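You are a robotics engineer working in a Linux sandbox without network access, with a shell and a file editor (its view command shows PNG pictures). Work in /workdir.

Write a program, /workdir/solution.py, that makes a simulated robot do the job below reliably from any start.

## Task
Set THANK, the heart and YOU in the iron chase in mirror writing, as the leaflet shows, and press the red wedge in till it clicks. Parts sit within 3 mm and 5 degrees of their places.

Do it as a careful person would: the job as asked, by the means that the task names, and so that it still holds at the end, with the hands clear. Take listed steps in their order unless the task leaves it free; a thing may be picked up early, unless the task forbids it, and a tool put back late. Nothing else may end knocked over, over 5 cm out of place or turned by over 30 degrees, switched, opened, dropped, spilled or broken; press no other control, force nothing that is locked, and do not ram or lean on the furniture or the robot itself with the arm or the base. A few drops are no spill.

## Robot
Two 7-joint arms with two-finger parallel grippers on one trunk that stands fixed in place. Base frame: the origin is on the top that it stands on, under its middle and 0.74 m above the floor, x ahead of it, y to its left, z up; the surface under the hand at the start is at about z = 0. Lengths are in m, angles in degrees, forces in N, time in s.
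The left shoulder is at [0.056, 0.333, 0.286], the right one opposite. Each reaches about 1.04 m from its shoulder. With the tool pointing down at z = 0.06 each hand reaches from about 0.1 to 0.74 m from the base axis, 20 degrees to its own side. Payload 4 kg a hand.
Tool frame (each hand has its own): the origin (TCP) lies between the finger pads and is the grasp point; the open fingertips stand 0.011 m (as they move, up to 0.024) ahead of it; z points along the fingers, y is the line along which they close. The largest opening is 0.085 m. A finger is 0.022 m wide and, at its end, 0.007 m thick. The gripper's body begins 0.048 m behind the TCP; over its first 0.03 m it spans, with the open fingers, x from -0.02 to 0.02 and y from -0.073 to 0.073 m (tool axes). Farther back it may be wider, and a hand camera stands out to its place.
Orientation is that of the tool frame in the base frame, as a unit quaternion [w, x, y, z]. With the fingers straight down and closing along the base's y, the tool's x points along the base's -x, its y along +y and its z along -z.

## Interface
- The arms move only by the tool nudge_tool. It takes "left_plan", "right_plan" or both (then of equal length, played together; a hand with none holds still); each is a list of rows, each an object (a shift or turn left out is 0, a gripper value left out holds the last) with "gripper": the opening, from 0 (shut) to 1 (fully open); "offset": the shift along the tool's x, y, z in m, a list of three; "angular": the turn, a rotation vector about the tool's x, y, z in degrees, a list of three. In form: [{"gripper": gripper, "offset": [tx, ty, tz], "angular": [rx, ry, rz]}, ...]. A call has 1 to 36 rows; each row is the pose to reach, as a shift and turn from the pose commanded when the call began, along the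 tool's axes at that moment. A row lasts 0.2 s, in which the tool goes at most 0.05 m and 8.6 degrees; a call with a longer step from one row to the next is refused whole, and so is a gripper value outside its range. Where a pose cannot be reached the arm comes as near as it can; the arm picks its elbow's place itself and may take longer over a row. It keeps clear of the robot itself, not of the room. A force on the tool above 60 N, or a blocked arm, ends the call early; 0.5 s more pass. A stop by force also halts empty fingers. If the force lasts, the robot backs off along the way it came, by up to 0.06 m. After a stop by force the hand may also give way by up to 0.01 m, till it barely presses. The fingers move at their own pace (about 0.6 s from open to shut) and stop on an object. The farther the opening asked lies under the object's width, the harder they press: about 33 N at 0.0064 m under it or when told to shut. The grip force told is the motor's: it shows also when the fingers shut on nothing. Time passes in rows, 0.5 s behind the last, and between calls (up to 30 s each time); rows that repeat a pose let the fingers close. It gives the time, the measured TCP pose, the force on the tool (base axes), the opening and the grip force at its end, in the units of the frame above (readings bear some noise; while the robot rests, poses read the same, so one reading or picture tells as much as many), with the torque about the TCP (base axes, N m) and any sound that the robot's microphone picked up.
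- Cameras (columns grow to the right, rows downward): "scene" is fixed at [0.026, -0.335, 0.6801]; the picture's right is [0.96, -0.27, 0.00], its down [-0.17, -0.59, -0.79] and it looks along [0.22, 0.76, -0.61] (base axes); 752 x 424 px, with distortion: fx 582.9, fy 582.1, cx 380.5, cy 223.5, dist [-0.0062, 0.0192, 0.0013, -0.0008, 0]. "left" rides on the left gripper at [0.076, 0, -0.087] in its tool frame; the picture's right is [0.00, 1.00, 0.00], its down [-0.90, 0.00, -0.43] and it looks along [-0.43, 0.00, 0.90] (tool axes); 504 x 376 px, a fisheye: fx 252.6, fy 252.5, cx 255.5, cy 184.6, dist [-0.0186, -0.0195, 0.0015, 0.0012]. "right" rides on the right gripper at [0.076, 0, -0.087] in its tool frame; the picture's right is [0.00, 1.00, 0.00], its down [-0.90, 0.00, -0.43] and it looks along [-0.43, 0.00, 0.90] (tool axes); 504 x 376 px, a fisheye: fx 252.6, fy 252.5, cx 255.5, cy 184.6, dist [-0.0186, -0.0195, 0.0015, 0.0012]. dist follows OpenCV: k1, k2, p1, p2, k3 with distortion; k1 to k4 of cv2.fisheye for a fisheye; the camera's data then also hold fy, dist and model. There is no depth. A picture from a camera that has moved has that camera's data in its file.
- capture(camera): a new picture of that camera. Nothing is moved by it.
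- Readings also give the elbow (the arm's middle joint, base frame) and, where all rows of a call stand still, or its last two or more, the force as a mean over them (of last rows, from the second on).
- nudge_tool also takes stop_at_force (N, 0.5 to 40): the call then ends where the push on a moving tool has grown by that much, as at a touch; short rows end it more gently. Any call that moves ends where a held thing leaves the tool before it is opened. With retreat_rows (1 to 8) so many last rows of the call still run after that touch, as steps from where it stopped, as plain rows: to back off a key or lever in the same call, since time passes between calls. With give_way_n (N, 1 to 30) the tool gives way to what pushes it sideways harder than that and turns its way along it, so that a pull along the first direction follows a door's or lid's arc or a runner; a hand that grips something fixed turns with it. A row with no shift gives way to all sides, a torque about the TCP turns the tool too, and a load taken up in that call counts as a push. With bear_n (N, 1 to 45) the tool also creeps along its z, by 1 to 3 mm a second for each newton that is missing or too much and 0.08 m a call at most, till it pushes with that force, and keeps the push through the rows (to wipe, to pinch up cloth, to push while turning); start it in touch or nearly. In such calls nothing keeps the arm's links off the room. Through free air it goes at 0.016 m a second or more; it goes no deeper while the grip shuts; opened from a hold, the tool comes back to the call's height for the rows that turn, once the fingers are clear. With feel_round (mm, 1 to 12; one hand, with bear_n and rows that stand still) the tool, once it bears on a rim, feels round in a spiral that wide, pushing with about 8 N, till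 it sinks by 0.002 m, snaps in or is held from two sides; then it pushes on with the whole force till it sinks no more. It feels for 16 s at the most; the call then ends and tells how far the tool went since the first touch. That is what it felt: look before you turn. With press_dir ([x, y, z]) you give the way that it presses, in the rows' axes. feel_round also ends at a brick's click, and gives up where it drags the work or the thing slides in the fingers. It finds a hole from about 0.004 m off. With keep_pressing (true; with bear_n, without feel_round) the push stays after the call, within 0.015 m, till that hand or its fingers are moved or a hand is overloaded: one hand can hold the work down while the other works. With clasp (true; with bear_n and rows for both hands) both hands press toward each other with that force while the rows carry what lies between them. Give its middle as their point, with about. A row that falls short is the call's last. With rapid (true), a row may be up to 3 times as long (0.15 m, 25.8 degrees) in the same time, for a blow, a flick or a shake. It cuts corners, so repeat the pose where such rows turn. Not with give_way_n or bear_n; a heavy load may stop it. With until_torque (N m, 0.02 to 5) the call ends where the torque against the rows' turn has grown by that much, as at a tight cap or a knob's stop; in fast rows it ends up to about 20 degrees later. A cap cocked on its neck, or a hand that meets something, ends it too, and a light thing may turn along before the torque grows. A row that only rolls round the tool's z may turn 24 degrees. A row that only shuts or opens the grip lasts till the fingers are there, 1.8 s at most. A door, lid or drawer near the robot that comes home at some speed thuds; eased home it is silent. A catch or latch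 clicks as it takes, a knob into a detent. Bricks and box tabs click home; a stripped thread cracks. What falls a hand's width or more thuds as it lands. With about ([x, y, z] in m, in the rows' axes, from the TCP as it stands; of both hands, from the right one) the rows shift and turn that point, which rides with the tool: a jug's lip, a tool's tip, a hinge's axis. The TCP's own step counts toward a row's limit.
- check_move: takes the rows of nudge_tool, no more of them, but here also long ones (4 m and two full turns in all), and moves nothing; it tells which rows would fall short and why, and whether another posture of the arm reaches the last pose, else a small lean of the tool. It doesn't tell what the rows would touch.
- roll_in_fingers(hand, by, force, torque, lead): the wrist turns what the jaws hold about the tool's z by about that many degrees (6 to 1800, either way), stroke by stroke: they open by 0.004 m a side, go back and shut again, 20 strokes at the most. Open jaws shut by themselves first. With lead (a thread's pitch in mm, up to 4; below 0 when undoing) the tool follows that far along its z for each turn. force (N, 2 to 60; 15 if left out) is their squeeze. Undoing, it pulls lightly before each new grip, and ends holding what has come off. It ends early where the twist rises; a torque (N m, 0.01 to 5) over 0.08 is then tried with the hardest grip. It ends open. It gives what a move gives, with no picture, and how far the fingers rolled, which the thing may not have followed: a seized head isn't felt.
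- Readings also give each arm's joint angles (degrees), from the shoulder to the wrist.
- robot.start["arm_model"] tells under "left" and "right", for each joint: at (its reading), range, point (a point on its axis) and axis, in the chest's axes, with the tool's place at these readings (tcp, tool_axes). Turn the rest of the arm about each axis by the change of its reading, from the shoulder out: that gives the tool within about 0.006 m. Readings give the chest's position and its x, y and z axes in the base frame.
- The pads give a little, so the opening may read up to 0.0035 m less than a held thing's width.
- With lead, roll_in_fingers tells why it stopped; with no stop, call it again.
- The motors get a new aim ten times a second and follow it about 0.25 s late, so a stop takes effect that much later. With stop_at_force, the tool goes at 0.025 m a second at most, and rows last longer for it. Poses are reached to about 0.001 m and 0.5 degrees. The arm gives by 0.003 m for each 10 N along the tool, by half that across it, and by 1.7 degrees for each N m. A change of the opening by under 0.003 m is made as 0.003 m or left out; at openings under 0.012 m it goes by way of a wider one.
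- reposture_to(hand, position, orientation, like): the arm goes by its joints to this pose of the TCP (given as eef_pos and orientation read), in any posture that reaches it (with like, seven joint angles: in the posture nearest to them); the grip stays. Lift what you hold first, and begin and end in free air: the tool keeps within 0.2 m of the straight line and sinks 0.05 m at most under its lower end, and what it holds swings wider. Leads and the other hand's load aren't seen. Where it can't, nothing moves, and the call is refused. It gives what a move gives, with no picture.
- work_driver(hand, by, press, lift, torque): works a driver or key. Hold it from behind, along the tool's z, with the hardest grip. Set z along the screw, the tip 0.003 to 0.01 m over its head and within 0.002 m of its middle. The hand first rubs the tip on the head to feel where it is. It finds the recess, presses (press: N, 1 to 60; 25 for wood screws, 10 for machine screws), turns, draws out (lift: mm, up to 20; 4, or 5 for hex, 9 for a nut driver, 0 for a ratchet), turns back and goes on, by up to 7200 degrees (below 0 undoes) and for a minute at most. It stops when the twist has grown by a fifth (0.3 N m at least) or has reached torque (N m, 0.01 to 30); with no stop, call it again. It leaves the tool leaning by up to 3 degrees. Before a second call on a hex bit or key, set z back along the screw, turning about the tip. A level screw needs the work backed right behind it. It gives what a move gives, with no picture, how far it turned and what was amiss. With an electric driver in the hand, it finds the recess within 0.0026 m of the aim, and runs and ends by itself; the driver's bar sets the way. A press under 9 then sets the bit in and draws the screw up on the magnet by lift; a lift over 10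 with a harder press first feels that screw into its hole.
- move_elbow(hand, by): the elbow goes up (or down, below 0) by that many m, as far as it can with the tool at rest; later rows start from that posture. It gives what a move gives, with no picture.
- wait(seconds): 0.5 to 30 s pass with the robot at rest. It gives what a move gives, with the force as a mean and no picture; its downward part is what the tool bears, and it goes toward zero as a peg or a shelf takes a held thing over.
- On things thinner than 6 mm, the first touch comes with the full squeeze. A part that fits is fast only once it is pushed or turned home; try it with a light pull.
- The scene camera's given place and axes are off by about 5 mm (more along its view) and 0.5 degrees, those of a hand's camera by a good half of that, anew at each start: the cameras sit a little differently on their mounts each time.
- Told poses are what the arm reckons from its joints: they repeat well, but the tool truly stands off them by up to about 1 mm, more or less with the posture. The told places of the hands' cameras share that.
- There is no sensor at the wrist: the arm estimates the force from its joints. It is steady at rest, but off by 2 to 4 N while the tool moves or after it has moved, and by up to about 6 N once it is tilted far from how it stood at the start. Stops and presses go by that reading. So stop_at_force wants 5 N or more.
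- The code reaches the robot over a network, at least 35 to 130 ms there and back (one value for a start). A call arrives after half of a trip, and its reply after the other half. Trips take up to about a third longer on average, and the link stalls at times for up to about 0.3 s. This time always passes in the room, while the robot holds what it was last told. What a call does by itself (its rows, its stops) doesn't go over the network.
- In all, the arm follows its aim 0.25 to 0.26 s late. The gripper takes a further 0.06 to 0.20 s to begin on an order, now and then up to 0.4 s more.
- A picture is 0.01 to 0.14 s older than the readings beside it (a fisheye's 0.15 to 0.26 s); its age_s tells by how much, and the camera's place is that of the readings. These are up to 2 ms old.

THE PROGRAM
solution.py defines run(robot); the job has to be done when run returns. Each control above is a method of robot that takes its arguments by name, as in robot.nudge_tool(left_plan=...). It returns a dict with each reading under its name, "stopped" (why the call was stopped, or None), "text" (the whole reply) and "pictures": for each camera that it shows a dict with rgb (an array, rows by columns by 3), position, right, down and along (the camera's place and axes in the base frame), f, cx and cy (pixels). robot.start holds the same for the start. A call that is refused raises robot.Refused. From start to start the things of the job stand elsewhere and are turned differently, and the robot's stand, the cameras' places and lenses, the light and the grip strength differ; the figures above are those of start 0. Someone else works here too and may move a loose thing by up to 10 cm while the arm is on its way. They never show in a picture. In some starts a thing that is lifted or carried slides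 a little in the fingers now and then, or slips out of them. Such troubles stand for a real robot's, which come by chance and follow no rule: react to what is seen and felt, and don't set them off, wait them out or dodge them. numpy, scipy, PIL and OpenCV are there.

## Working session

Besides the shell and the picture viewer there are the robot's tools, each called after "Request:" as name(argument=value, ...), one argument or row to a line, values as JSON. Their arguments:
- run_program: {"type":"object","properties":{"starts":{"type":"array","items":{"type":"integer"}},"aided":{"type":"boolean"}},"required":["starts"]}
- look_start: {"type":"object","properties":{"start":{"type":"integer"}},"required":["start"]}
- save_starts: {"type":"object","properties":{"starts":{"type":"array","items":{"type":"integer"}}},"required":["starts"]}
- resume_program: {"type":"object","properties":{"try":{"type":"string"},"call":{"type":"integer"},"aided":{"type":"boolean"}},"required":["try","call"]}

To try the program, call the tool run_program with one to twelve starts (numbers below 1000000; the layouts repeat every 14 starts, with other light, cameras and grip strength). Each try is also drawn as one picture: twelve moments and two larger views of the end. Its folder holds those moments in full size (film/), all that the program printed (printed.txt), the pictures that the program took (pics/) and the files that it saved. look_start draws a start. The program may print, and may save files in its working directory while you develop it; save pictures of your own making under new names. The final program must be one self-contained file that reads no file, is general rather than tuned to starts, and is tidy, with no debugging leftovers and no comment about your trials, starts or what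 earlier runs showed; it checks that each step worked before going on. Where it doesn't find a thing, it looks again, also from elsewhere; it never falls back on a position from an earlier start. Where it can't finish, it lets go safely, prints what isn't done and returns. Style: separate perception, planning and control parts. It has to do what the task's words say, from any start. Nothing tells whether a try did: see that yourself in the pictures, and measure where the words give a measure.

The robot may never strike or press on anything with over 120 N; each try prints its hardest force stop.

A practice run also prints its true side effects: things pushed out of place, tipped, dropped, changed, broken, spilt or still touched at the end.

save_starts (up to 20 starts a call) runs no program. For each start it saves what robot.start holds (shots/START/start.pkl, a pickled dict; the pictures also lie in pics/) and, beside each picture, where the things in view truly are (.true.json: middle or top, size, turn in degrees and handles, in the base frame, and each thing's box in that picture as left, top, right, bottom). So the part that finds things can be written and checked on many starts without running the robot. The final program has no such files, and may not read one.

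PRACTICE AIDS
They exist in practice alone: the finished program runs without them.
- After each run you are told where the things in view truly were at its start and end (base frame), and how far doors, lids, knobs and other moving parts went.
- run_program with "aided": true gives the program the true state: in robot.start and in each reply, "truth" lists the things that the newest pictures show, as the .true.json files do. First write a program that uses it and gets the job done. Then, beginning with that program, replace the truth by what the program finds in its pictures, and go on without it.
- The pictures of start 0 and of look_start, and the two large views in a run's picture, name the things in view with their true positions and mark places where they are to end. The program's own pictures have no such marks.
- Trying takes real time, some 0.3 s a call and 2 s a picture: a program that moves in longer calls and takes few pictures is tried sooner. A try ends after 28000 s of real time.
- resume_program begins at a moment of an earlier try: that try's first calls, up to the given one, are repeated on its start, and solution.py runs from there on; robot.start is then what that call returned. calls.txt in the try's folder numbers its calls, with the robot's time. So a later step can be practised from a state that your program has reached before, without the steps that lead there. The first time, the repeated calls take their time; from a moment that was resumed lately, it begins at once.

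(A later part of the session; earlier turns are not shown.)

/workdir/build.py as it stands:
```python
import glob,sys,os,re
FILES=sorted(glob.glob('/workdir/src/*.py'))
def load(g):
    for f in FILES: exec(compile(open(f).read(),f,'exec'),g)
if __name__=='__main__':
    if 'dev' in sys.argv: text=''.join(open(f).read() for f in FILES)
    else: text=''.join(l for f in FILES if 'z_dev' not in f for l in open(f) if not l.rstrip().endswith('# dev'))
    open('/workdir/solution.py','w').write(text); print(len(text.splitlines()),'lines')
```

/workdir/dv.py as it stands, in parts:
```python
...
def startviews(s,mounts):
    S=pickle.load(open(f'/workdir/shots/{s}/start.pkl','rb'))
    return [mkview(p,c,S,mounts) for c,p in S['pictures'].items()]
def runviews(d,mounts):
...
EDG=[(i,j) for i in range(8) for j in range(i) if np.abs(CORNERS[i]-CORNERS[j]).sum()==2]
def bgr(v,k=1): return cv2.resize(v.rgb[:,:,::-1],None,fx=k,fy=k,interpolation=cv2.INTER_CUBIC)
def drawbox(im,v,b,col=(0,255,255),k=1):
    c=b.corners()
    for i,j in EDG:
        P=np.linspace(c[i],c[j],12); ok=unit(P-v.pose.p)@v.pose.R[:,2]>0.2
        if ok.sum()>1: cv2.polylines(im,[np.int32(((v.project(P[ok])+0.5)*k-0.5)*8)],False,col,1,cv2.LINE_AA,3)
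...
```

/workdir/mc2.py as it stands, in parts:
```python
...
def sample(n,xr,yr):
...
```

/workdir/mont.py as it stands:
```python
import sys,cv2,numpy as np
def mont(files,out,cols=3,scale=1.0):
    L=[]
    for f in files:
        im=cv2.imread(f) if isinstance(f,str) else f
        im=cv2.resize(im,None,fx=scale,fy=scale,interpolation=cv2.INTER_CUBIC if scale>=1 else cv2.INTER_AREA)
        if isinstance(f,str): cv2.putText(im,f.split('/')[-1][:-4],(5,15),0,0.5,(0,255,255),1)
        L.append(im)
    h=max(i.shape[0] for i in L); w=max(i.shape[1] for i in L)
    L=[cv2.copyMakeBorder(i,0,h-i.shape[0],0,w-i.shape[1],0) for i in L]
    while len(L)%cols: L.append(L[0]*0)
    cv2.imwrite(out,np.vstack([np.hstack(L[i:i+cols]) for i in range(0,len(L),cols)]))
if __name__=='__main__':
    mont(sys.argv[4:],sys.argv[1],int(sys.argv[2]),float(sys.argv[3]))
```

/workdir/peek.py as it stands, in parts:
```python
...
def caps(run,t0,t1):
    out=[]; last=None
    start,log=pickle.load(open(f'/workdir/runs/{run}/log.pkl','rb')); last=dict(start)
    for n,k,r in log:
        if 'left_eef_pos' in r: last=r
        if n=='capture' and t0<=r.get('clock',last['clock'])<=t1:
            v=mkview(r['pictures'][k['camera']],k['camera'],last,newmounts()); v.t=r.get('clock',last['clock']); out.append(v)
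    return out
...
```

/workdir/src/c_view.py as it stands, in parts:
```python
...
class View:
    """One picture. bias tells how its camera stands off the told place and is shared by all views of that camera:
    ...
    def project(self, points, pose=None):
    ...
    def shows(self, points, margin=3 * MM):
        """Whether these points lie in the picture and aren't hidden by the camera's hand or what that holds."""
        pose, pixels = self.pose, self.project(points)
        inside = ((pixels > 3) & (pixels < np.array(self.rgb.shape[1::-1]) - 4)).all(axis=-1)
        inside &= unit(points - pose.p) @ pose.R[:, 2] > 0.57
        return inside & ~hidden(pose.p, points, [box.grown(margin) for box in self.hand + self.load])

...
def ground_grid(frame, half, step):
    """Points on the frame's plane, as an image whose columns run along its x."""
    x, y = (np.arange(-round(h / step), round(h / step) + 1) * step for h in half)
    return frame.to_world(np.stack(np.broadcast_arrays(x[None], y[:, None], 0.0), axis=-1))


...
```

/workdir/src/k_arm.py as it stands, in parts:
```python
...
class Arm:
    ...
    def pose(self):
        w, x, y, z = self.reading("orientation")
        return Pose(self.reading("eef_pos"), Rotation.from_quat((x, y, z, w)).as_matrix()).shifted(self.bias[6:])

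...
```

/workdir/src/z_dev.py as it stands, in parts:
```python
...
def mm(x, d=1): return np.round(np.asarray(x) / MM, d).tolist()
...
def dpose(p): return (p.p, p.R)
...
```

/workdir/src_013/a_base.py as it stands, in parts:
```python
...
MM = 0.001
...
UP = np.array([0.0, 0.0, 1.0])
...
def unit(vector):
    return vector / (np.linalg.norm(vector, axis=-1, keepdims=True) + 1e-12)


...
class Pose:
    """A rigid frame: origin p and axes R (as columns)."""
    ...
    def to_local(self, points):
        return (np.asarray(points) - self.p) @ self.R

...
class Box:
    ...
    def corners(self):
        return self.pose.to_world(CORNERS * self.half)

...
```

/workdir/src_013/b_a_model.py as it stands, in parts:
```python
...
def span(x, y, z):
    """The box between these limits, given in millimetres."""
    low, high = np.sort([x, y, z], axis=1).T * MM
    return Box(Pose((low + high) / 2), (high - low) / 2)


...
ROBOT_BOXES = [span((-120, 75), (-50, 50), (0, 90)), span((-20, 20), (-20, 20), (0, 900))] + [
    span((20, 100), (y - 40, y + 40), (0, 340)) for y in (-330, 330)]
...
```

View /workdir/runs/020_start75/film.png

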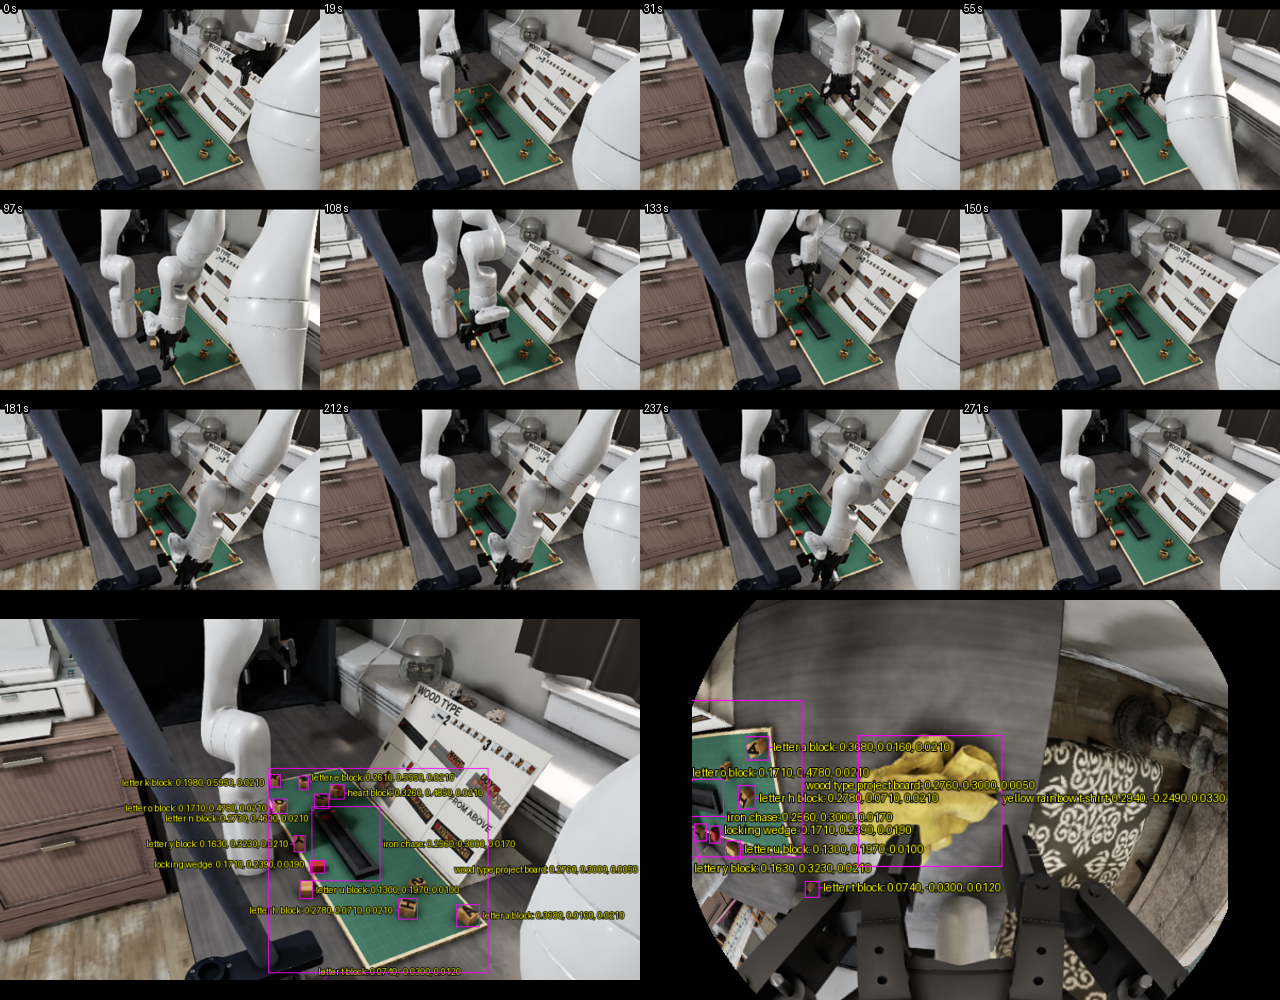

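```bash
cd /workdir && cut -c1-170 runs/020_start75/log.txt | head -90; ls runs/020_start75/pics | head -40 | tr '\n' ' '; cat src/g_reach.py
```

```text
60 identify: wedge[171.0, 240.0, 19.0] up[0.0, 0.0, 1.0] y-107 L9 n4 miss0.03 rival wedge 1.34
60 identify: heart[326.0, 485.0, 20.0] up[0.0, 0.0, 1.0] y-87 L9 n4 miss0.04 rival heart 2.20
60 identify: U[132.0, 197.0, 10.0] up[-1.0, 0.0, 0.0] y0 L0 n3 miss0.02 rival O 1.00
60 identify: Y[163.0, 323.0, 20.0] up[0.0, 0.0, 1.0] y165 L9 n4 miss0.05 rival A 2.46
60 identify: K[198.0, 595.0, 20.0] up[0.0, 0.0, 1.0] y149 L9 n4 miss0.03 rival A 4.36
60 identify: O[171.0, 478.0, 20.0] up[0.0, 0.0, 1.0] y23 L9 n4 miss0.06 rival U 1.71
60 identify: S[326.0, 115.0, 20.0] up[0.0, 0.0, 1.0] y92 L9 n4 miss0.04 rival E 3.84
60 identify: E[261.0, 555.0, 20.0] up[0.0, 0.0, 1.0] y-1 L9 n4 miss0.04 rival T 3.87
60 identify: N[273.0, 460.0, 20.0] up[0.0, 0.0, 1.0] y-147 L9 n4 miss0.10 rival H 1.30
60 identify: H[278.0, 71.0, 20.0] up[0.0, 0.0, 1.0] y47 L9 n4 miss0.05 rival N 2.12
60 identify: T[117.0, 52.0, 12.0] up[0.0, 0.0, 1.0] y-13 L0 n3 miss0.04 rival T 4.83
60 identify: A[368.0, 16.0, 20.0] up[0.0, 0.0, 1.0] y16 L9 n2 miss0.05 rival Y 1.82
60 action: --- T pieces w?hU?YKOSEN?HTA
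92 step: T[117.0, 52.0, 12.0] up[0.0, 0.0, 1.0] y-13 L0 right w28 tilt 6>6 to T[256.0, 202.0, 26.0] up[0.0, 0.0, 1.0] y-90 L14
97 gone: T[117.0, 52.0, 12.0] up[0.0, 0.0, 1.0] y-13 L0 0.18
97 action: --- T pieces w?hU?YKOSEN?HA
108 identify: T[74.0, -29.0, 12.0] up[0.0, 0.0, 1.0] y-13 L0 n1 miss0.05 rival Y 2.35
108 action: --- T pieces w?hU?YKOSEN?HAT
108 step: T[74.0, -29.0, 12.0] up[0.0, 0.0, 1.0] y-13 L0 none
108 action: --- T pieces w?hU?YKOSEN?HAT?
115 unseen: T[74.0, -29.0, 12.0] up[0.0, 0.0, 1.0] y-13 L0
115 action: --- T pieces w?hU?YKOSEN?HAT?
117 unseen: T[74.0, -29.0, 12.0] up[0.0, 0.0, 1.0] y-13 L0
117 action: --- T pieces w?hU?YKOSEN?HAT?
119 unseen: T[74.0, -29.0, 12.0] up[0.0, 0.0, 1.0] y-13 L0
119 action: --- T pieces w?hU?YKOSEN?HAT?
122 unseen: T[74.0, -29.0, 12.0] up[0.0, 0.0, 1.0] y-13 L0
122 action: --- T pieces w?hU?YKOSEN?HAT?
133 confirm: N d[-0.4, 0.2, 0.0] r[0.0, 0.0, 0.4] miss0.07 vis0.97
133 identify: N[273.0, 460.0, 20.0] up[0.0, 0.0, 1.0] y-146 L9 n4 miss0.10 rival H 1.48
133 action: --- T pieces w?hU?YKOSENHAT?
142 confirm: U d[0.0, -0.2, 1.3] r[-2.7, 0.0, 0.0] miss0.13 vis0.97
142 identify: T[130.0, 198.0, 10.0] up[-1.0, 0.0, 0.0] y0 L0 n4 miss0.02 rival T 1.02
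142 action: --- T pieces w?hT?YKOSENHAT?
157 confirm: T d[0.0, -0.3, 1.8] r[5.4, 0.0, 0.0] miss0.12 vis1.00
157 identify: T[130.0, 198.0, 10.0] up[-1.0, 0.0, 0.0] y0 L0 n4 miss0.05 rival U 0.92
157 action: --- T pieces w?hT?YKOSENHAT?
167 confirm: wedge d[-0.3, -0.2, 0.0] r[0.0, 0.0, -1.7] miss0.02 vis0.94
167 identify: wedge[171.0, 240.0, 19.0] up[0.0, 0.0, 1.0] y-108 L9 n4 miss0.04 rival wedge 1.66
167 action: --- T pieces whT?YKOSENHAT?
167 action: --- T pieces whT?YKOSENHAT
167 step: T[74.0, -29.0, 12.0] up[0.0, 0.0, 1.0] y-13 L0 none
167 action: --- T pieces whT?YKOSENHAT?
178 unseen: T[74.0, -29.0, 12.0] up[0.0, 0.0, 1.0] y-13 L0
178 action: --- T pieces whT?YKOSENHAT?
181 unseen: T[74.0, -29.0, 12.0] up[0.0, 0.0, 1.0] y-13 L0
181 action: --- T pieces whT?YKOSENHAT?
182 unseen: T[74.0, -29.0, 12.0] up[0.0, 0.0, 1.0] y-13 L0
182 action: --- T pieces whT?YKOSENHAT?
184 unseen: T[74.0, -29.0, 12.0] up[0.0, 0.0, 1.0] y-13 L0
184 action: --- T pieces whT?YKOSENHAT?
184 action: --- T pieces whT?YKOSENHAT
184 step: T[74.0, -29.0, 12.0] up[0.0, 0.0, 1.0] y-13 L0 none
184 action: --- T pieces whT?YKOSENHAT?
189 unseen: T[74.0, -29.0, 12.0] up[0.0, 0.0, 1.0] y-13 L0
189 action: --- T pieces whT?YKOSENHAT?
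191 unseen: T[74.0, -29.0, 12.0] up[0.0, 0.0, 1.0] y-13 L0
191 action: --- T pieces whT?YKOSENHAT?
192 unseen: T[74.0, -29.0, 12.0] up[0.0, 0.0, 1.0] y-13 L0
192 action: --- T pieces whT?YKOSENHAT?
195 unseen: T[74.0, -29.0, 12.0] up[0.0, 0.0, 1.0] y-13 L0
195 action: --- T pieces whT?YKOSENHAT?
195 action: --- T pieces whT?YKOSENHAT
195 step: T[74.0, -29.0, 12.0] up[0.0, 0.0, 1.0] y-13 L0 none
195 action: --- T pieces whT?YKOSENHAT?
198 unseen: T[74.0, -29.0, 12.0] up[0.0, 0.0, 1.0] y-13 L0
198 action: --- T pieces whT?YKOSENHAT?
201 unseen: T[74.0, -29.0, 12.0] up[0.0, 0.0, 1.0] y-13 L0
201 action: --- T pieces whT?YKOSENHAT?
202 unseen: T[74.0, -29.0, 12.0] up[0.0, 0.0, 1.0] y-13 L0
202 action: --- T pieces whT?YKOSENHAT?
204 unseen: T[74.0, -29.0, 12.0] up[0.0, 0.0, 1.0] y-13 L0
204 action: --- T pieces whT?YKOSENHAT?
204 action: --- T pieces whT?YKOSENHAT
204 step: T[74.0, -29.0, 12.0] up[0.0, 0.0, 1.0] y-13 L0 none
204 action: --- T pieces whT?YKOSENHAT?
208 unseen: T[74.0, -29.0, 12.0] up[0.0, 0.0, 1.0] y-13 L0
208 action: --- T pieces whT?YKOSENHAT?
210 unseen: T[74.0, -29.0, 12.0] up[0.0, 0.0, 1.0] y-13 L0
210 action: --- T pieces whT?YKOSENHAT?
212 unseen: T[74.0, -29.0, 12.0] up[0.0, 0.0, 1.0] y-13 L0
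212 action: --- T pieces whT?YKOSENHAT?
214 unseen: T[74.0, -29.0, 12.0] up[0.0, 0.0, 1.0] y-13 L0
214 action: --- T pieces whT?YKOSENHAT?
214 action: --- T pieces whT?YKOSENHAT
214 step: T[74.0, -29.0, 12.0] up[0.0, 0.0, 1.0] y-13 L0 none
214 action: --- T pieces whT?YKOSENHAT?
218 unseen: T[74.0, -29.0, 12.0] up[0.0, 0.0, 1.0] y-13 L0
218 action: --- T pieces whT?YKOSENHAT?
220 unseen: T[74.0, -29.0, 12.0] up[0.0, 0.0, 1.0] y-13 L0
000_left.json 000_left.png 000_right.json 000_right.png 000_scene.json 000_scene.png 010_left.json 010_left.png 013_left.json 013_left.png 017_left.json 017_left.png 021_left.json 021_left.png 024_left.json 024_left.png 028_left.json 028_left.png 034_right.json 034_right.png 037_right.json 037_right.png 042_right.json 042_right.png 046_right.json 046_right.png 049_right.json 049_right.png 053_right.json 053_right.png 060_right.json 060_right.png 067_left.json 067_left.png 071_left.json 071_left.png 074_left.json 074_left.png 077_left.json 077_left.png 

# ======================================================================================================
# Planning: what an arm can reach, and by which way
# ======================================================================================================

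SHOULDERS = {"left": np.array([0.06, 0.33, 0.286]), "right": np.array([0.06, -0.33, 0.286])}
SIDES = tuple(SHOULDERS)
UPPER_ARM, FOREARM, WRIST_TO_TCP = 0.4208, 0.3143, 0.3095
WRIST_RANGE = (0.262, 0.718)
ROW_SHIFT, ROW_TURN = 45 * MM, 8 * DEG
RESTING = {"left": (65 * DEG, 0.36, 0.27, 0, 0, 0), "right": (5 * DEG, 0.33, 0.25, 0, 0, 0)}
DETOURS = ((0, 0), (0.03, 0), (0.07, 0), (0.12, 0), (0.05, 0.1), (0.1, 0.25), (0.2, 0.25))
TOOL_DOWN = np.diag([1.0, -1.0, -1.0])  # fingers down, camera towards +x


def posture(side, p, R):
    """Wrist distance, elbow height and the three wrist angles of the elbow-up posture, for stacks of tool poses."""
    wrist = p - WRIST_TO_TCP * R[..., 2] - SHOULDERS[side]
    distance, radial = np.linalg.norm(wrist, axis=-1), unit(wrist * (1, 1, 0))
    lift = np.arcsin(wrist[..., 2] / distance) + np.arccos(
        np.clip((UPPER_ARM ** 2 + distance ** 2 - FOREARM ** 2) / (2 * UPPER_ARM * distance), -1, 1))
    elbow = UPPER_ARM * (np.cos(lift)[..., None] * radial + np.sin(lift)[..., None] * UP)
    forearm, sideways = unit(wrist - elbow), np.cross(radial, UP)
    m = np.stack([np.cross(sideways, forearm), sideways, forearm], axis=-2) @ R
    twist = np.arctan2(m[..., 1, 0] - m[..., 0, 1], m[..., 0, 0] + m[..., 1, 1])
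    swing = np.arctan2(m[..., 1, 2], np.abs(m[..., 0, 2]) + 0.1) * np.sign(m[..., 0, 2])
    bend = np.arccos(np.clip(m[..., 2, 2], -1, 1)) * -np.sign(m[..., 0, 2])
    return distance, elbow[..., 2] + SHOULDERS[side][2], swing, bend, twist - swing


def strain(side, p, R):
    """How awkward tool poses are for an arm: about 0 when easy, infinite when out of reach."""
    distance, _, swing, bend, roll = posture(side, p, R)
    off_other = np.linalg.norm((p - WRIST_TO_TCP * R[..., 2] - SHOULDERS[side] * (1, -1, 1))[..., :2], axis=-1)
    reached = ((distance > WRIST_RANGE[0]) & (distance < WRIST_RANGE[1]) & (np.abs(bend) < 110 * DEG)
               & (np.abs(roll) < 140 * DEG) & (np.abs(heading(side, p, R)[5]) < 140 * DEG) & (off_other > 0.1))
    cost = (ramp(np.abs(roll), 90 * DEG, 140 * DEG) + ramp(np.abs(swing), 30 * DEG, 90 * DEG)
            + ramp(-bend, -10 * DEG, 30 * DEG) + ramp(distance, 0.69, 0.73) + ramp(-distance, -0.29, -0.25)
            + 2 * ramp(-off_other, -0.17, -0.11))
    return np.where(reached, 0.3 * cost, np.inf)


def heading(side, p, R):
    """Coordinates in which straight lines are natural for the arm: the wrist's bearing and radius from the
    shoulder, the TCP's height, the tool's lean (outward, sideways) and its roll from 'camera outward'."""
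    wrist = p - WRIST_TO_TCP * R[..., 2] - SHOULDERS[side]
    radial = unit(wrist * (1, 1, 0))
    m = np.stack([radial, np.cross(radial, UP), radial * 0 - UP], axis=-2) @ R
    return (np.arctan2(wrist[..., 1], wrist[..., 0]), np.hypot(wrist[..., 0], wrist[..., 1]), p[..., 2],
            m[..., 0, 2], m[..., 1, 2], np.arctan2(m[..., 1, 0] - m[..., 0, 1], m[..., 0, 0] + m[..., 1, 1]))


def from_heading(side, bearing, radius, height, outward, sideways, roll):
    lean = np.array([-sideways, outward, 0])
    R = about_z(bearing) @ TOOL_DOWN @ turn(unit(lean) * math.asin(np.linalg.norm(lean))) @ about_z(roll)
    wrist = SHOULDERS[side] + radius * np.array([math.cos(bearing), math.sin(bearing), 0])
    return Pose((*(wrist + WRIST_TO_TCP * R[:, 2])[:2], height), R)


def stacked(poses):
    return np.array([pose.p for pose in poses]), np.array([pose.R for pose in poses])


def swing_between(side, start, end, rise=0.0, tuck=0.0):
    """Poses at most one row apart on the arm's natural way from start to end, arched by rise and drawn in by tuck."""
    a, b = (np.array(heading(side, pose.p, pose.R)) for pose in (start, end))

    def at(t):
        bearing, radius, height, *lean_and_roll = a + t * (b - a)
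        arch = min(1, 4 * t, 4 - 4 * t)
        radius -= arch * np.clip(radius - WRIST_RANGE[0] - 20 * MM, 0, tuck)
        return from_heading(side, bearing, radius, height + arch * rise, *lean_and_roll)

    def way(count):
        return [at(t) for t in np.arange(count) / count] + [end]

    rough = way(12)
    rows = max(max(np.linalg.norm(p.p - q.p) / ROW_SHIFT, p.angle_to(q) / ROW_TURN) for p, q in zip(rough, rough[1:]))
    return way(math.ceil(13 * rows + 0.01))[1:]


def clearance(p, R, parts, obstacles):
    """The least gap between boxes that lie along the tool's axes and the obstacles, for stacks of tool poses."""
    centres, halves = np.array([part.pose.p for part in parts]), np.array([part.half for part in parts])
    least, own = np.full(len(p), np.inf), np.broadcast_to(np.eye(3), R.shape)
    for obstacle in obstacles:
        other, offset = obstacle.pose.R.T @ R, (obstacle.pose.p - p)[:, None] @ R
        crossed = unit(np.cross(own[:, :, None], other[:, None])).reshape(-1, 9, 3)
        axes = np.concatenate([own, other, crossed], axis=1)
        spread = np.abs(axes @ other.transpose(0, 2, 1)) @ obstacle.half
        gaps = np.abs(axes @ offset.transpose(0, 2, 1) - axes @ centres.T) - np.abs(axes) @ halves.T
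        least = np.minimum(least, (gaps - spread[..., None]).max(axis=1).min(axis=1))
    return least


def clear_ways(side, start, end, parts, obstacles):
    """Ways from start to end, shortest first, that come no nearer to anything than their ends do or than is safe."""
    wanted = min(12 * MM, clearance(*stacked([start, end]), parts, obstacles).min() - 2 * MM)
    for rise, tuck in DETOURS:
        poses = swing_between(side, start, end, rise, tuck)
        if clearance(*stacked(poses), parts, obstacles).min() > wanted:
            yield poses


def looking_at(point, bearing, slope, distance):
    """The tool pose whose camera sees point a little above the fingers, from that bearing and slope off vertical."""
    eye = point + distance * direction_of(bearing, slope)
    R = about_z(bearing) @ turn((0, slope - 15 * DEG, 0)) @ TOOL_DOWN
    return Pose(eye - R @ CAMERA_ON_TOOL, R)


def viewpoints(point, direction, distance, leeway, obstacles, sides):
    """Arms and tool poses that see a point from within leeway of that direction, the best first.
    The first of the sides is preferred."""
    options = []
    for bearing, slope in itertools.product(np.arange(0, 360, 15) * DEG, np.arange(0, 61, 15) * DEG):
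        misfit = angle_between(direction_of(bearing, slope), direction)
        if misfit < leeway:
            aside = abs(wrap(bearing - math.atan2(direction[1], direction[0])))
            options.append((2 * misfit + 0.6 * aside, looking_at(point, bearing, slope, distance)))
    p, R = stacked([pose for _, pose in options])
    blocked = np.where(clearance(p, R, hand_boxes(FULL_OPENING), obstacles) > 12 * MM, 0, np.inf)
    options = [(misfit + cost, side, pose) for rank, side in enumerate(sides)
               for (misfit, pose), cost in zip(options, blocked + strain(side, p, R) + 0.8 * rank)]
    return [(side, pose) for cost, side, pose in sorted(options, key=lambda option: option[0]) if cost < np.inf]
```

```bash
cd /workdir && export OMP_NUM_THREADS=1 OPENBLAS_NUM_THREADS=1 && cat peek.py && python3 - <<'E'
from dv import *
start,log=pickle.load(open('/workdir/runs/020_start75/log.pkl','rb'))
ims=[]
for n,k,r in log:
    if n=='capture' and 95<r['clock']<200:
        c=k['camera']; v=View(r['pictures'][c])
        P=np.array([[0.05,0,0.02]])
        if v.shows(P)[0] and np.linalg.norm(v.pose.p-P)<0.35:
            im=np.uint8(255*(bgr(v,1.25)/255.)**0.6)
            for b in ROBOT_BOXES[:2]: drawbox(im,v,b,k=1.25)
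            cv2.putText(im,f"{r['clock']:.0f} {mm(v.pose.p,0)}",(5,15),0,0.5,(0,255,255),1); ims.append(im)
print(len(ims))
ims=ims[:6]
while len(ims)<6: ims.append(ims[0]*0)
cv2.imwrite('v/t.png',np.vstack([np.hstack(ims[:3]),np.hstack(ims[3:6])]))
E
```

```text
# peek.py run t0 t1 x y z [half_mm] : crops of the captures round a point
from dv import *
def caps(run,t0,t1):
    out=[]; last=None
    start,log=pickle.load(open(f'/workdir/runs/{run}/log.pkl','rb')); last=dict(start)
    for n,k,r in log:
        if 'left_eef_pos' in r: last=r
        if n=='capture' and t0<=r.get('clock',last['clock'])<=t1:
            v=mkview(r['pictures'][k['camera']],k['camera'],last,newmounts()); v.t=r.get('clock',last['clock']); out.append(v)
    return out
def crop(v,p,half=0.035,n=200):
    along=unit(p-v.pose.p); right=unit(np.cross(v.pose.R[:,1],along)); R=np.stack([right,np.cross(along,right),along],1)
    im=v.sample(v.rgb,v.project(ground_grid(Pose(p,R),(half,half),2*half/n)))[:,:,::-1]; im=np.uint8(255*(im/255.)**0.7).copy()
    cv2.putText(im,f"{v.t:.0f} b{math.atan2(-along[1],-along[0])/DEG:.0f} s{math.acos(-along[2])/DEG:.0f} d{np.linalg.norm(p-v.pose.p)*1e3:.0f}",(2,12),0,0.42,(0,255,255),1); return im
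if __name__=='__main__':
    ims=[]
    for spec in sys.argv[1:]:
        a=spec.split(','); p=np.array(list(map(float,a[3:6])))*MM
        ims+=[crop(v,p,float(a[6])*MM if len(a)>6 else 0.035) for v in caps(a[0],float(a[1]),float(a[2])) if v.shows(p[None],-0.01)[0]]
    mont(ims,'v/peek.png',6)Traceback (most recent call last):
  File "<stdin>", line 5, in <module>
KeyError: 'clock'
```

View /workdir/v/t.png

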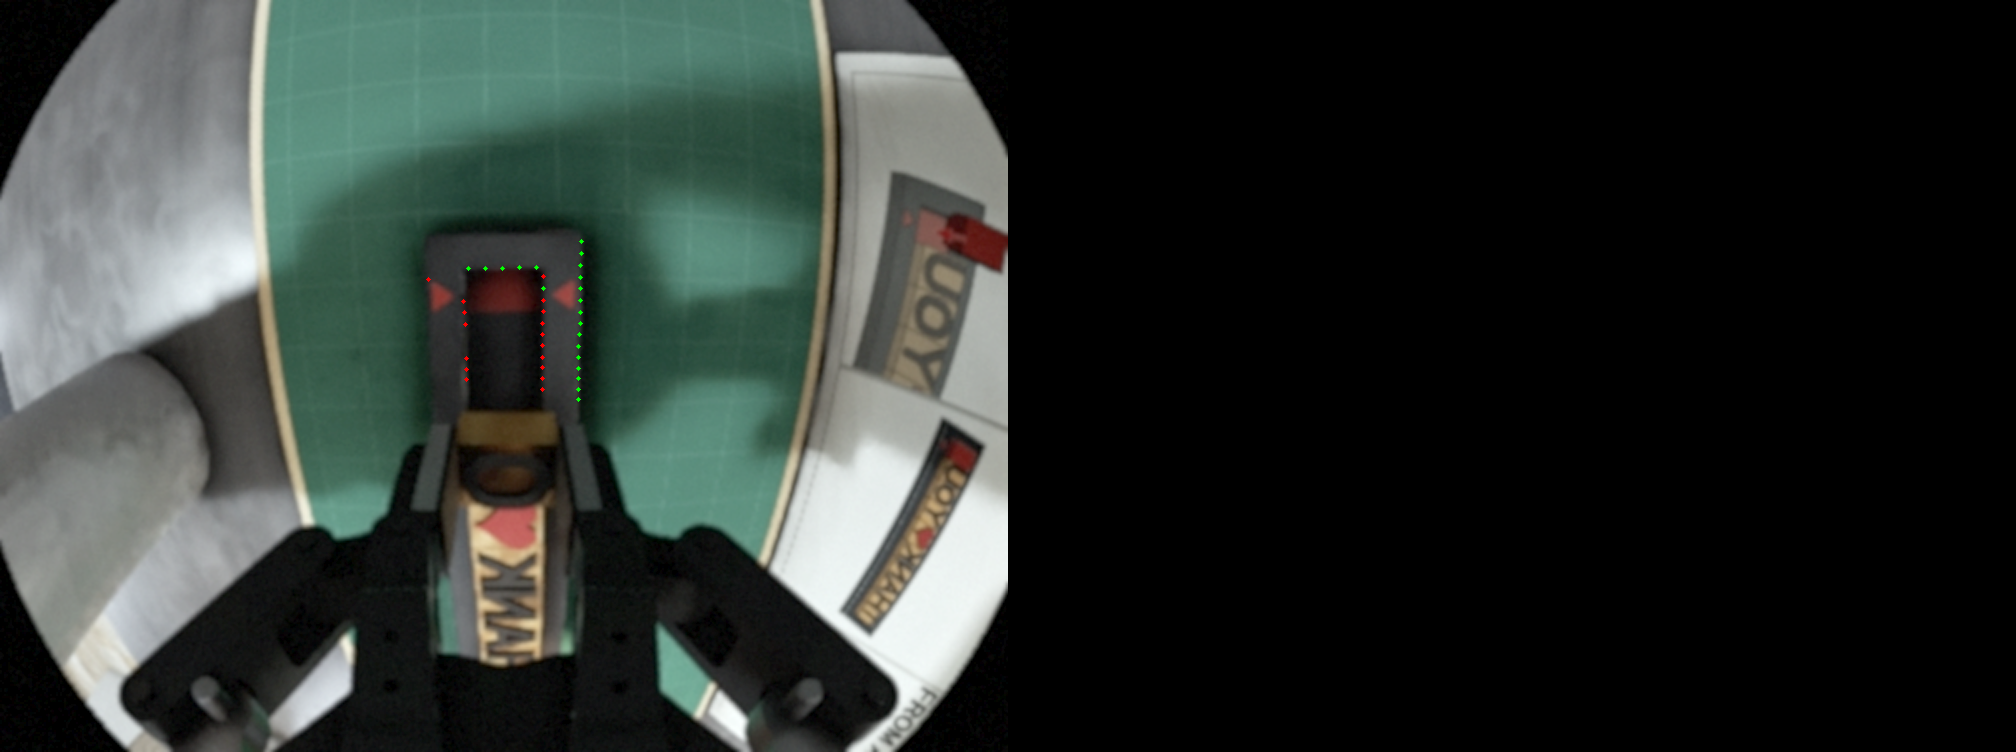

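```bash
cd /workdir && export OMP_NUM_THREADS=1 OPENBLAS_NUM_THREADS=1 && cat > foot.py <<'E'
from peek import *
ims=[]
for v in caps(sys.argv[1],float(sys.argv[2]),float(sys.argv[3])):
    P=np.array([[0.03,0,0.02]])
    if v.shows(P,-0.02)[0] and np.linalg.norm(v.pose.p-P)<0.35:
        im=np.uint8(255*(bgr(v,1.25)/255.)**0.5)
        for b in ROBOT_BOXES[:-2]: drawbox(im,v,b,k=1.25)
        cv2.putText(im,f"{v.t:.0f} {mm(v.pose.p,0)}",(5,15),0,0.5,(0,255,255),1); ims.append(im)
print(len(ims))
ims=ims[:6]
while len(ims)<6: ims.append(ims[0]*0)
cv2.imwrite('v/t.png',np.vstack([np.hstack(ims[:3]),np.hstack(ims[3:6])]))
E
python3 foot.py 020_start75 30 200
```

```text
18
```

View /workdir/v/t.png

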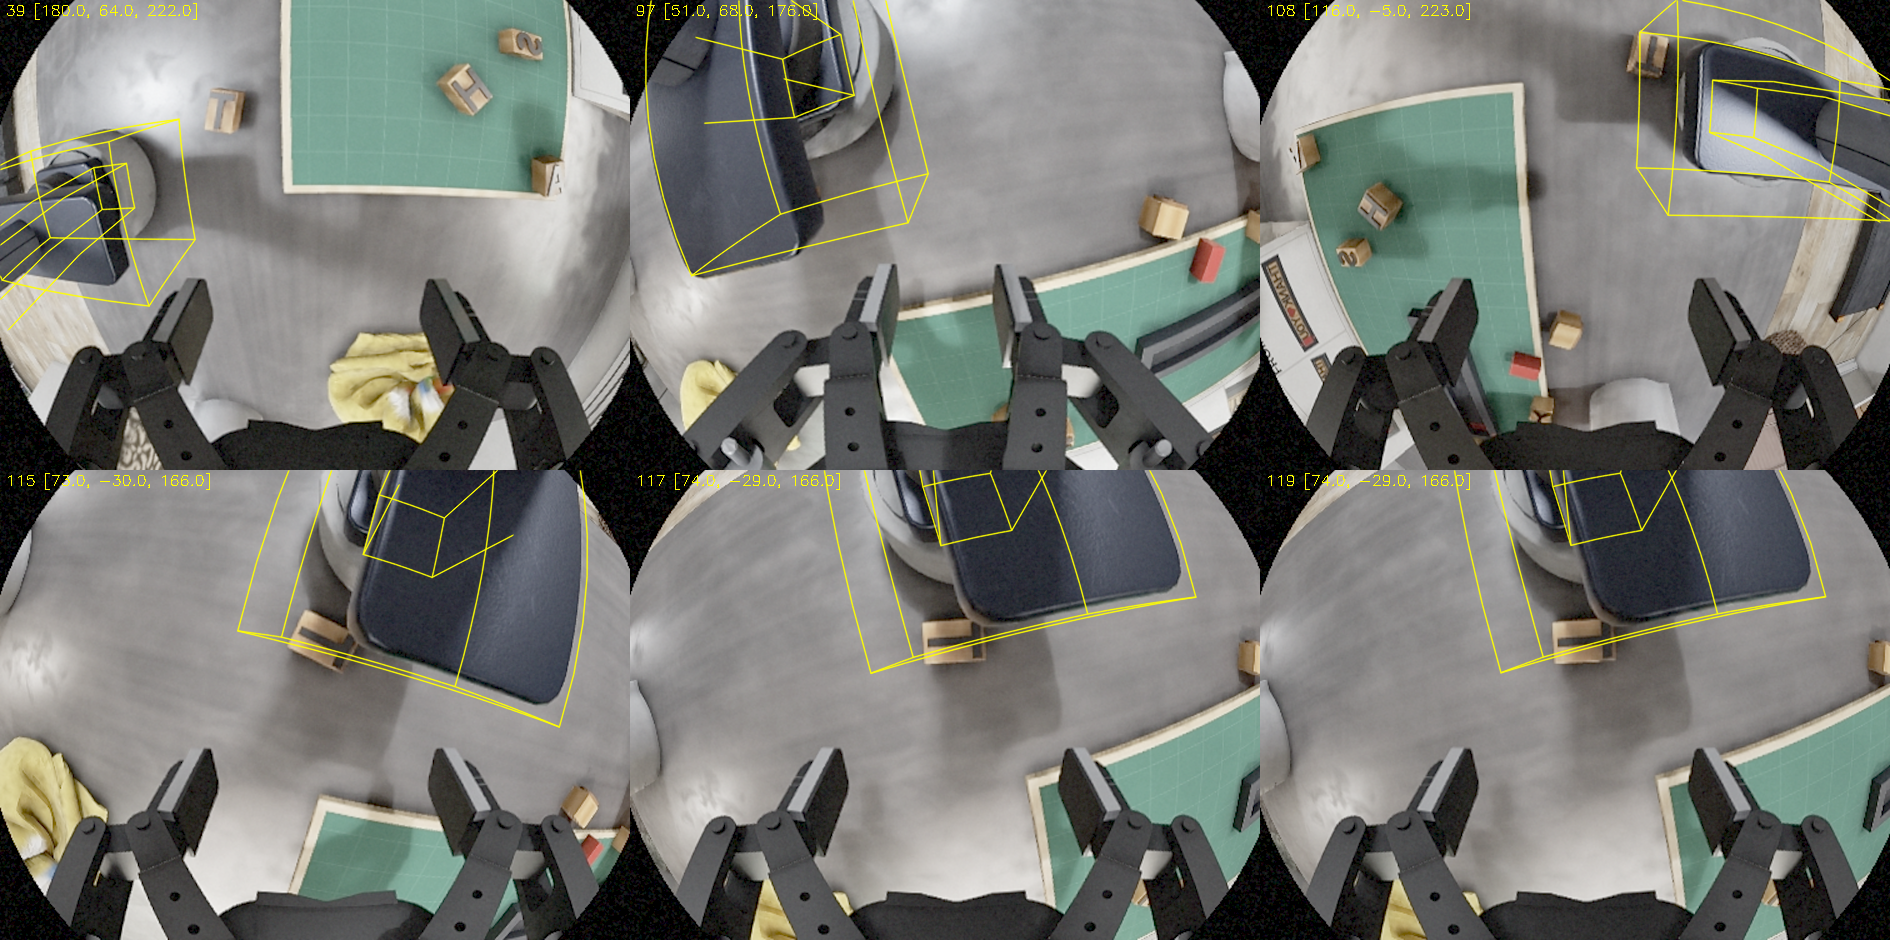

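```bash
cd /workdir && export OMP_NUM_THREADS=1 OPENBLAS_NUM_THREADS=1 && cat > foot2.py <<'E'
from peek import *
# side-ish and top views of the foot from several runs
import itertools
cands=[]
for run in ['020_start75','020_start77','020_start71','020_start76']:
    for v in caps(run,0,400):
        P=np.array([[0.02,0,0.04]])
        if v.shows(P,0.005)[0] and np.linalg.norm(v.pose.p-P)<0.33:
            v.run=run; v.__dict__={k:x for k,x in v.__dict__.items()}; cands.append(v)
print(len(cands))
ch=[cands[0]]
while len(ch)<8:
    ch.append(max(cands,key=lambda v:min(np.linalg.norm(unit(v.pose.p)-unit(c.pose.p)) for c in ch)))
pickle.dump([(v.run,v.t,{k:getattr(v,k) for k in ("rgb","focal","centre","dist","fisheye","bias")},dpose(v.told)) for v in ch],open('v/foot.pkl','wb'))
E
python3 foot2.py; cat > foot3.py <<'E'
from peek import *
V=[]
for run,t,d,told in pickle.load(open('v/foot.pkl','rb')):
    v=View.__new__(View); v.__dict__.update(d); v.told=Pose(*told); v.t=t; v.hand=[]; v.load=[]; V.append(v)
def frame(v,p):
    along=unit(p-v.pose.p); right=unit(np.cross(along,UP)) ; return Pose(p,np.stack([right,np.cross(along,right),along],1))
p0=np.array([0.01,0,0.045]); N=480; H=0.11
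def px(v,P):
    f=frame(v,p0); d=np.linalg.norm(p0-v.pose.p); q=f.to_local(P)+(0,0,d); return (q[...,:2]/q[...,2:]*d/H+1)*N/2
def show(boxes,circles=()):
    ims=[]
    for i,v in enumerate(V):
        im=v.sample(v.rgb,v.project(ground_grid(frame(v,p0),(H,H),2*H/N)))[:N,:N,::-1]; im=np.uint8(255*(im/255.)**0.5).copy()
        for b in boxes:
            c=px(v,b.corners())
            for a,e in EDG: cv2.line(im,tuple(np.int32(c[a])),tuple(np.int32(c[e])),(0,255,255),1,cv2.LINE_AA)
        for (x,y,z,r) in circles:
            a=np.linspace(0,6.283,50); cv2.polylines(im,[np.int32(px(v,np.c_[x+r*np.cos(a),y+r*np.sin(a),z+0*a]*MM))],True,(0,0,255),1,cv2.LINE_AA)
        cv2.putText(im,f"{i} {mm(v.pose.p,0)}",(5,15),0,0.5,(0,255,255),1); ims.append(im)
    cv2.imwrite('v/t.png',np.vstack([np.hstack(ims[:4]),np.hstack(ims[4:])]))
if __name__=='__main__': show([],[(0,0,0,50)])
E
python3 foot3.py
```

```text
53
```

View /workdir/v/t.png

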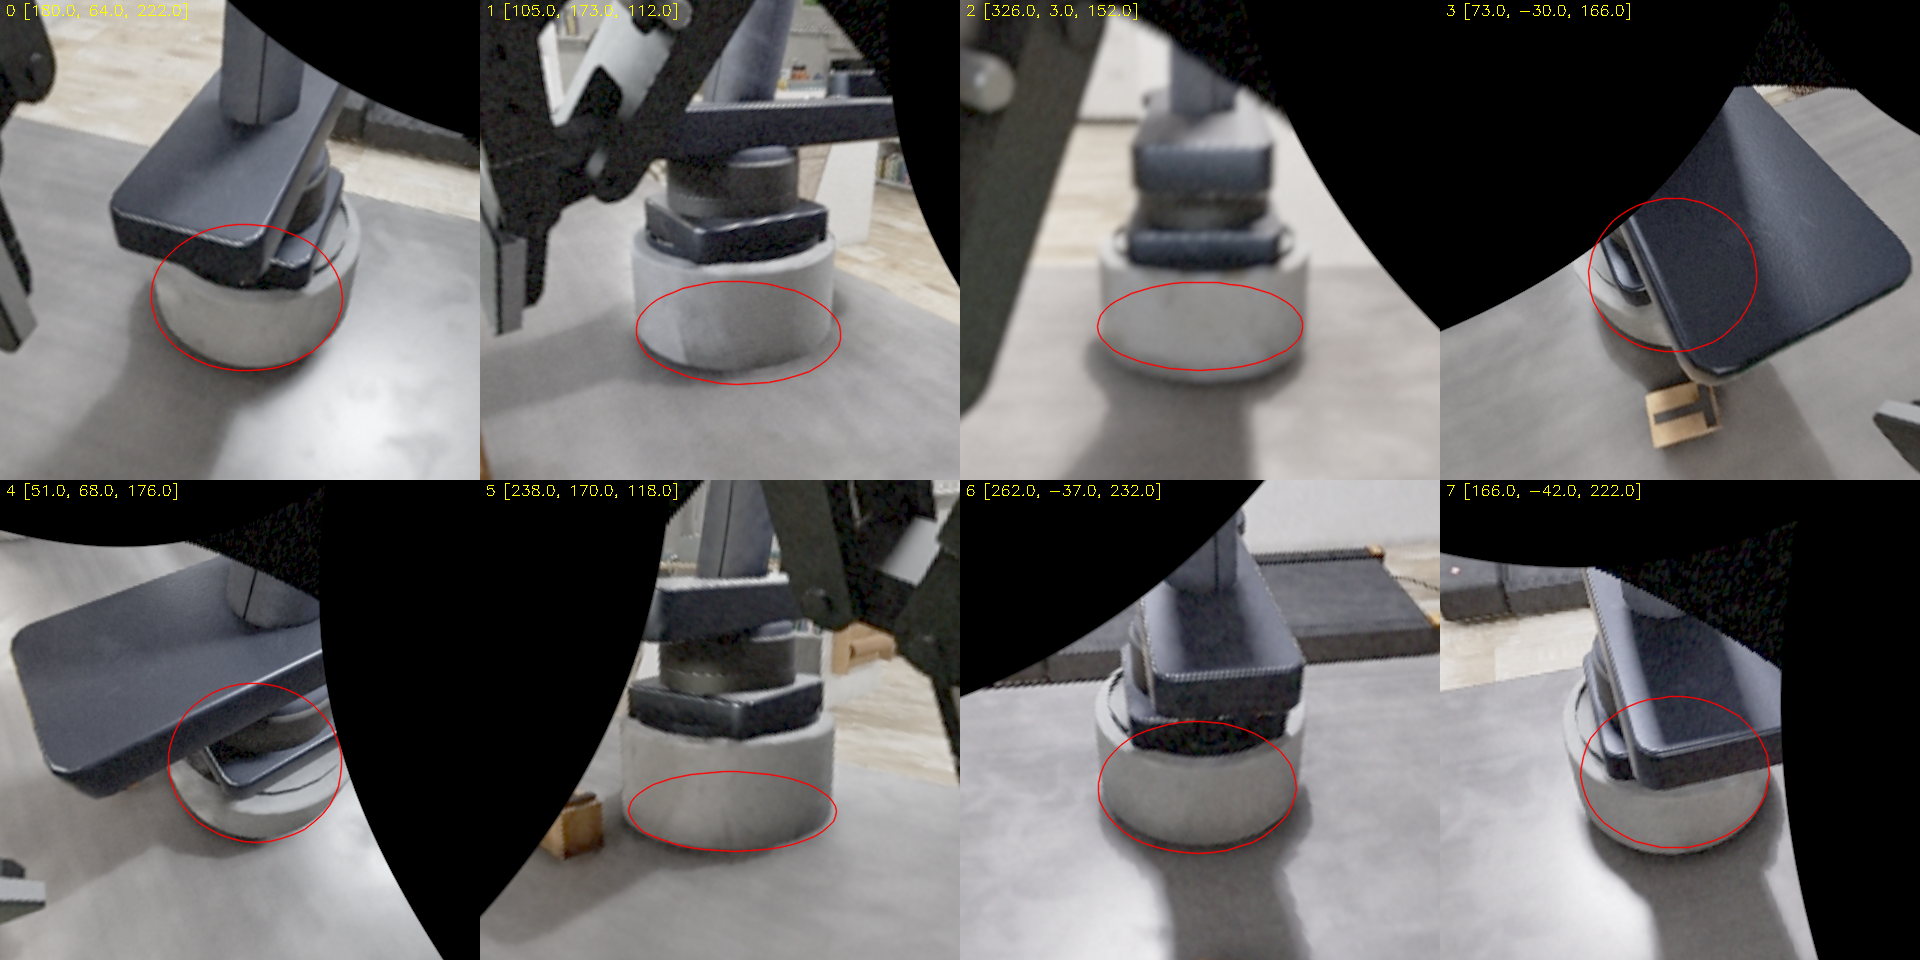

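```bash
cd /workdir && export OMP_NUM_THREADS=1 OPENBLAS_NUM_THREADS=1 && python3 - <<'E'
from foot3 import *
from scipy.optimize import least_squares
def tri(obs):
    r=least_squares(lambda x:np.concatenate([px(V[i],x[None]*MM)[0]-(np.array(p)-(480*(i%4),480*(i//4))) for i,p in obs]),np.array([60.,0,90])); return r.x.round(1),np.abs(r.fun).max().round(1)
print('top front right(-y)',tri([(0,(108,207)),(3,(1695,390)),(4,(5,637)),(6,(1152,677)),(7,(1637,758)),(2,(1135,145))]))
print('top front left(+y)',tri([(0,(262,245)),(3,(1925,270)),(4,(50,778)),(6,(1306,665)),(2,(1272,143))]))
print('bottom front left',tri([(0,(262,290)),(4,(92,800)),(6,(1302,705)),(2,(1270,190))]))
print('pole front bottom',tri([(0,(262,125)),(4,(245,620)),(6,(1220,590))]))
show([span((-120,62),(-26,26),(78,99)),span((-16,16),(-16,16),(99,400))],[(0,0,0,50),(0,0,40,50)])
E
```

```text
top front right(-y) (array([ 70.9, -25.7, 105.2]), np.float64(11.7))
top front left(+y) (array([ 71.4,  26.6, 108. ]), np.float64(17.0))
bottom front left (array([69.8, 26.7, 88.5]), np.float64(10.9))
pole front bottom (array([ 13. ,   8.2, 111. ]), np.float64(4.0))
```

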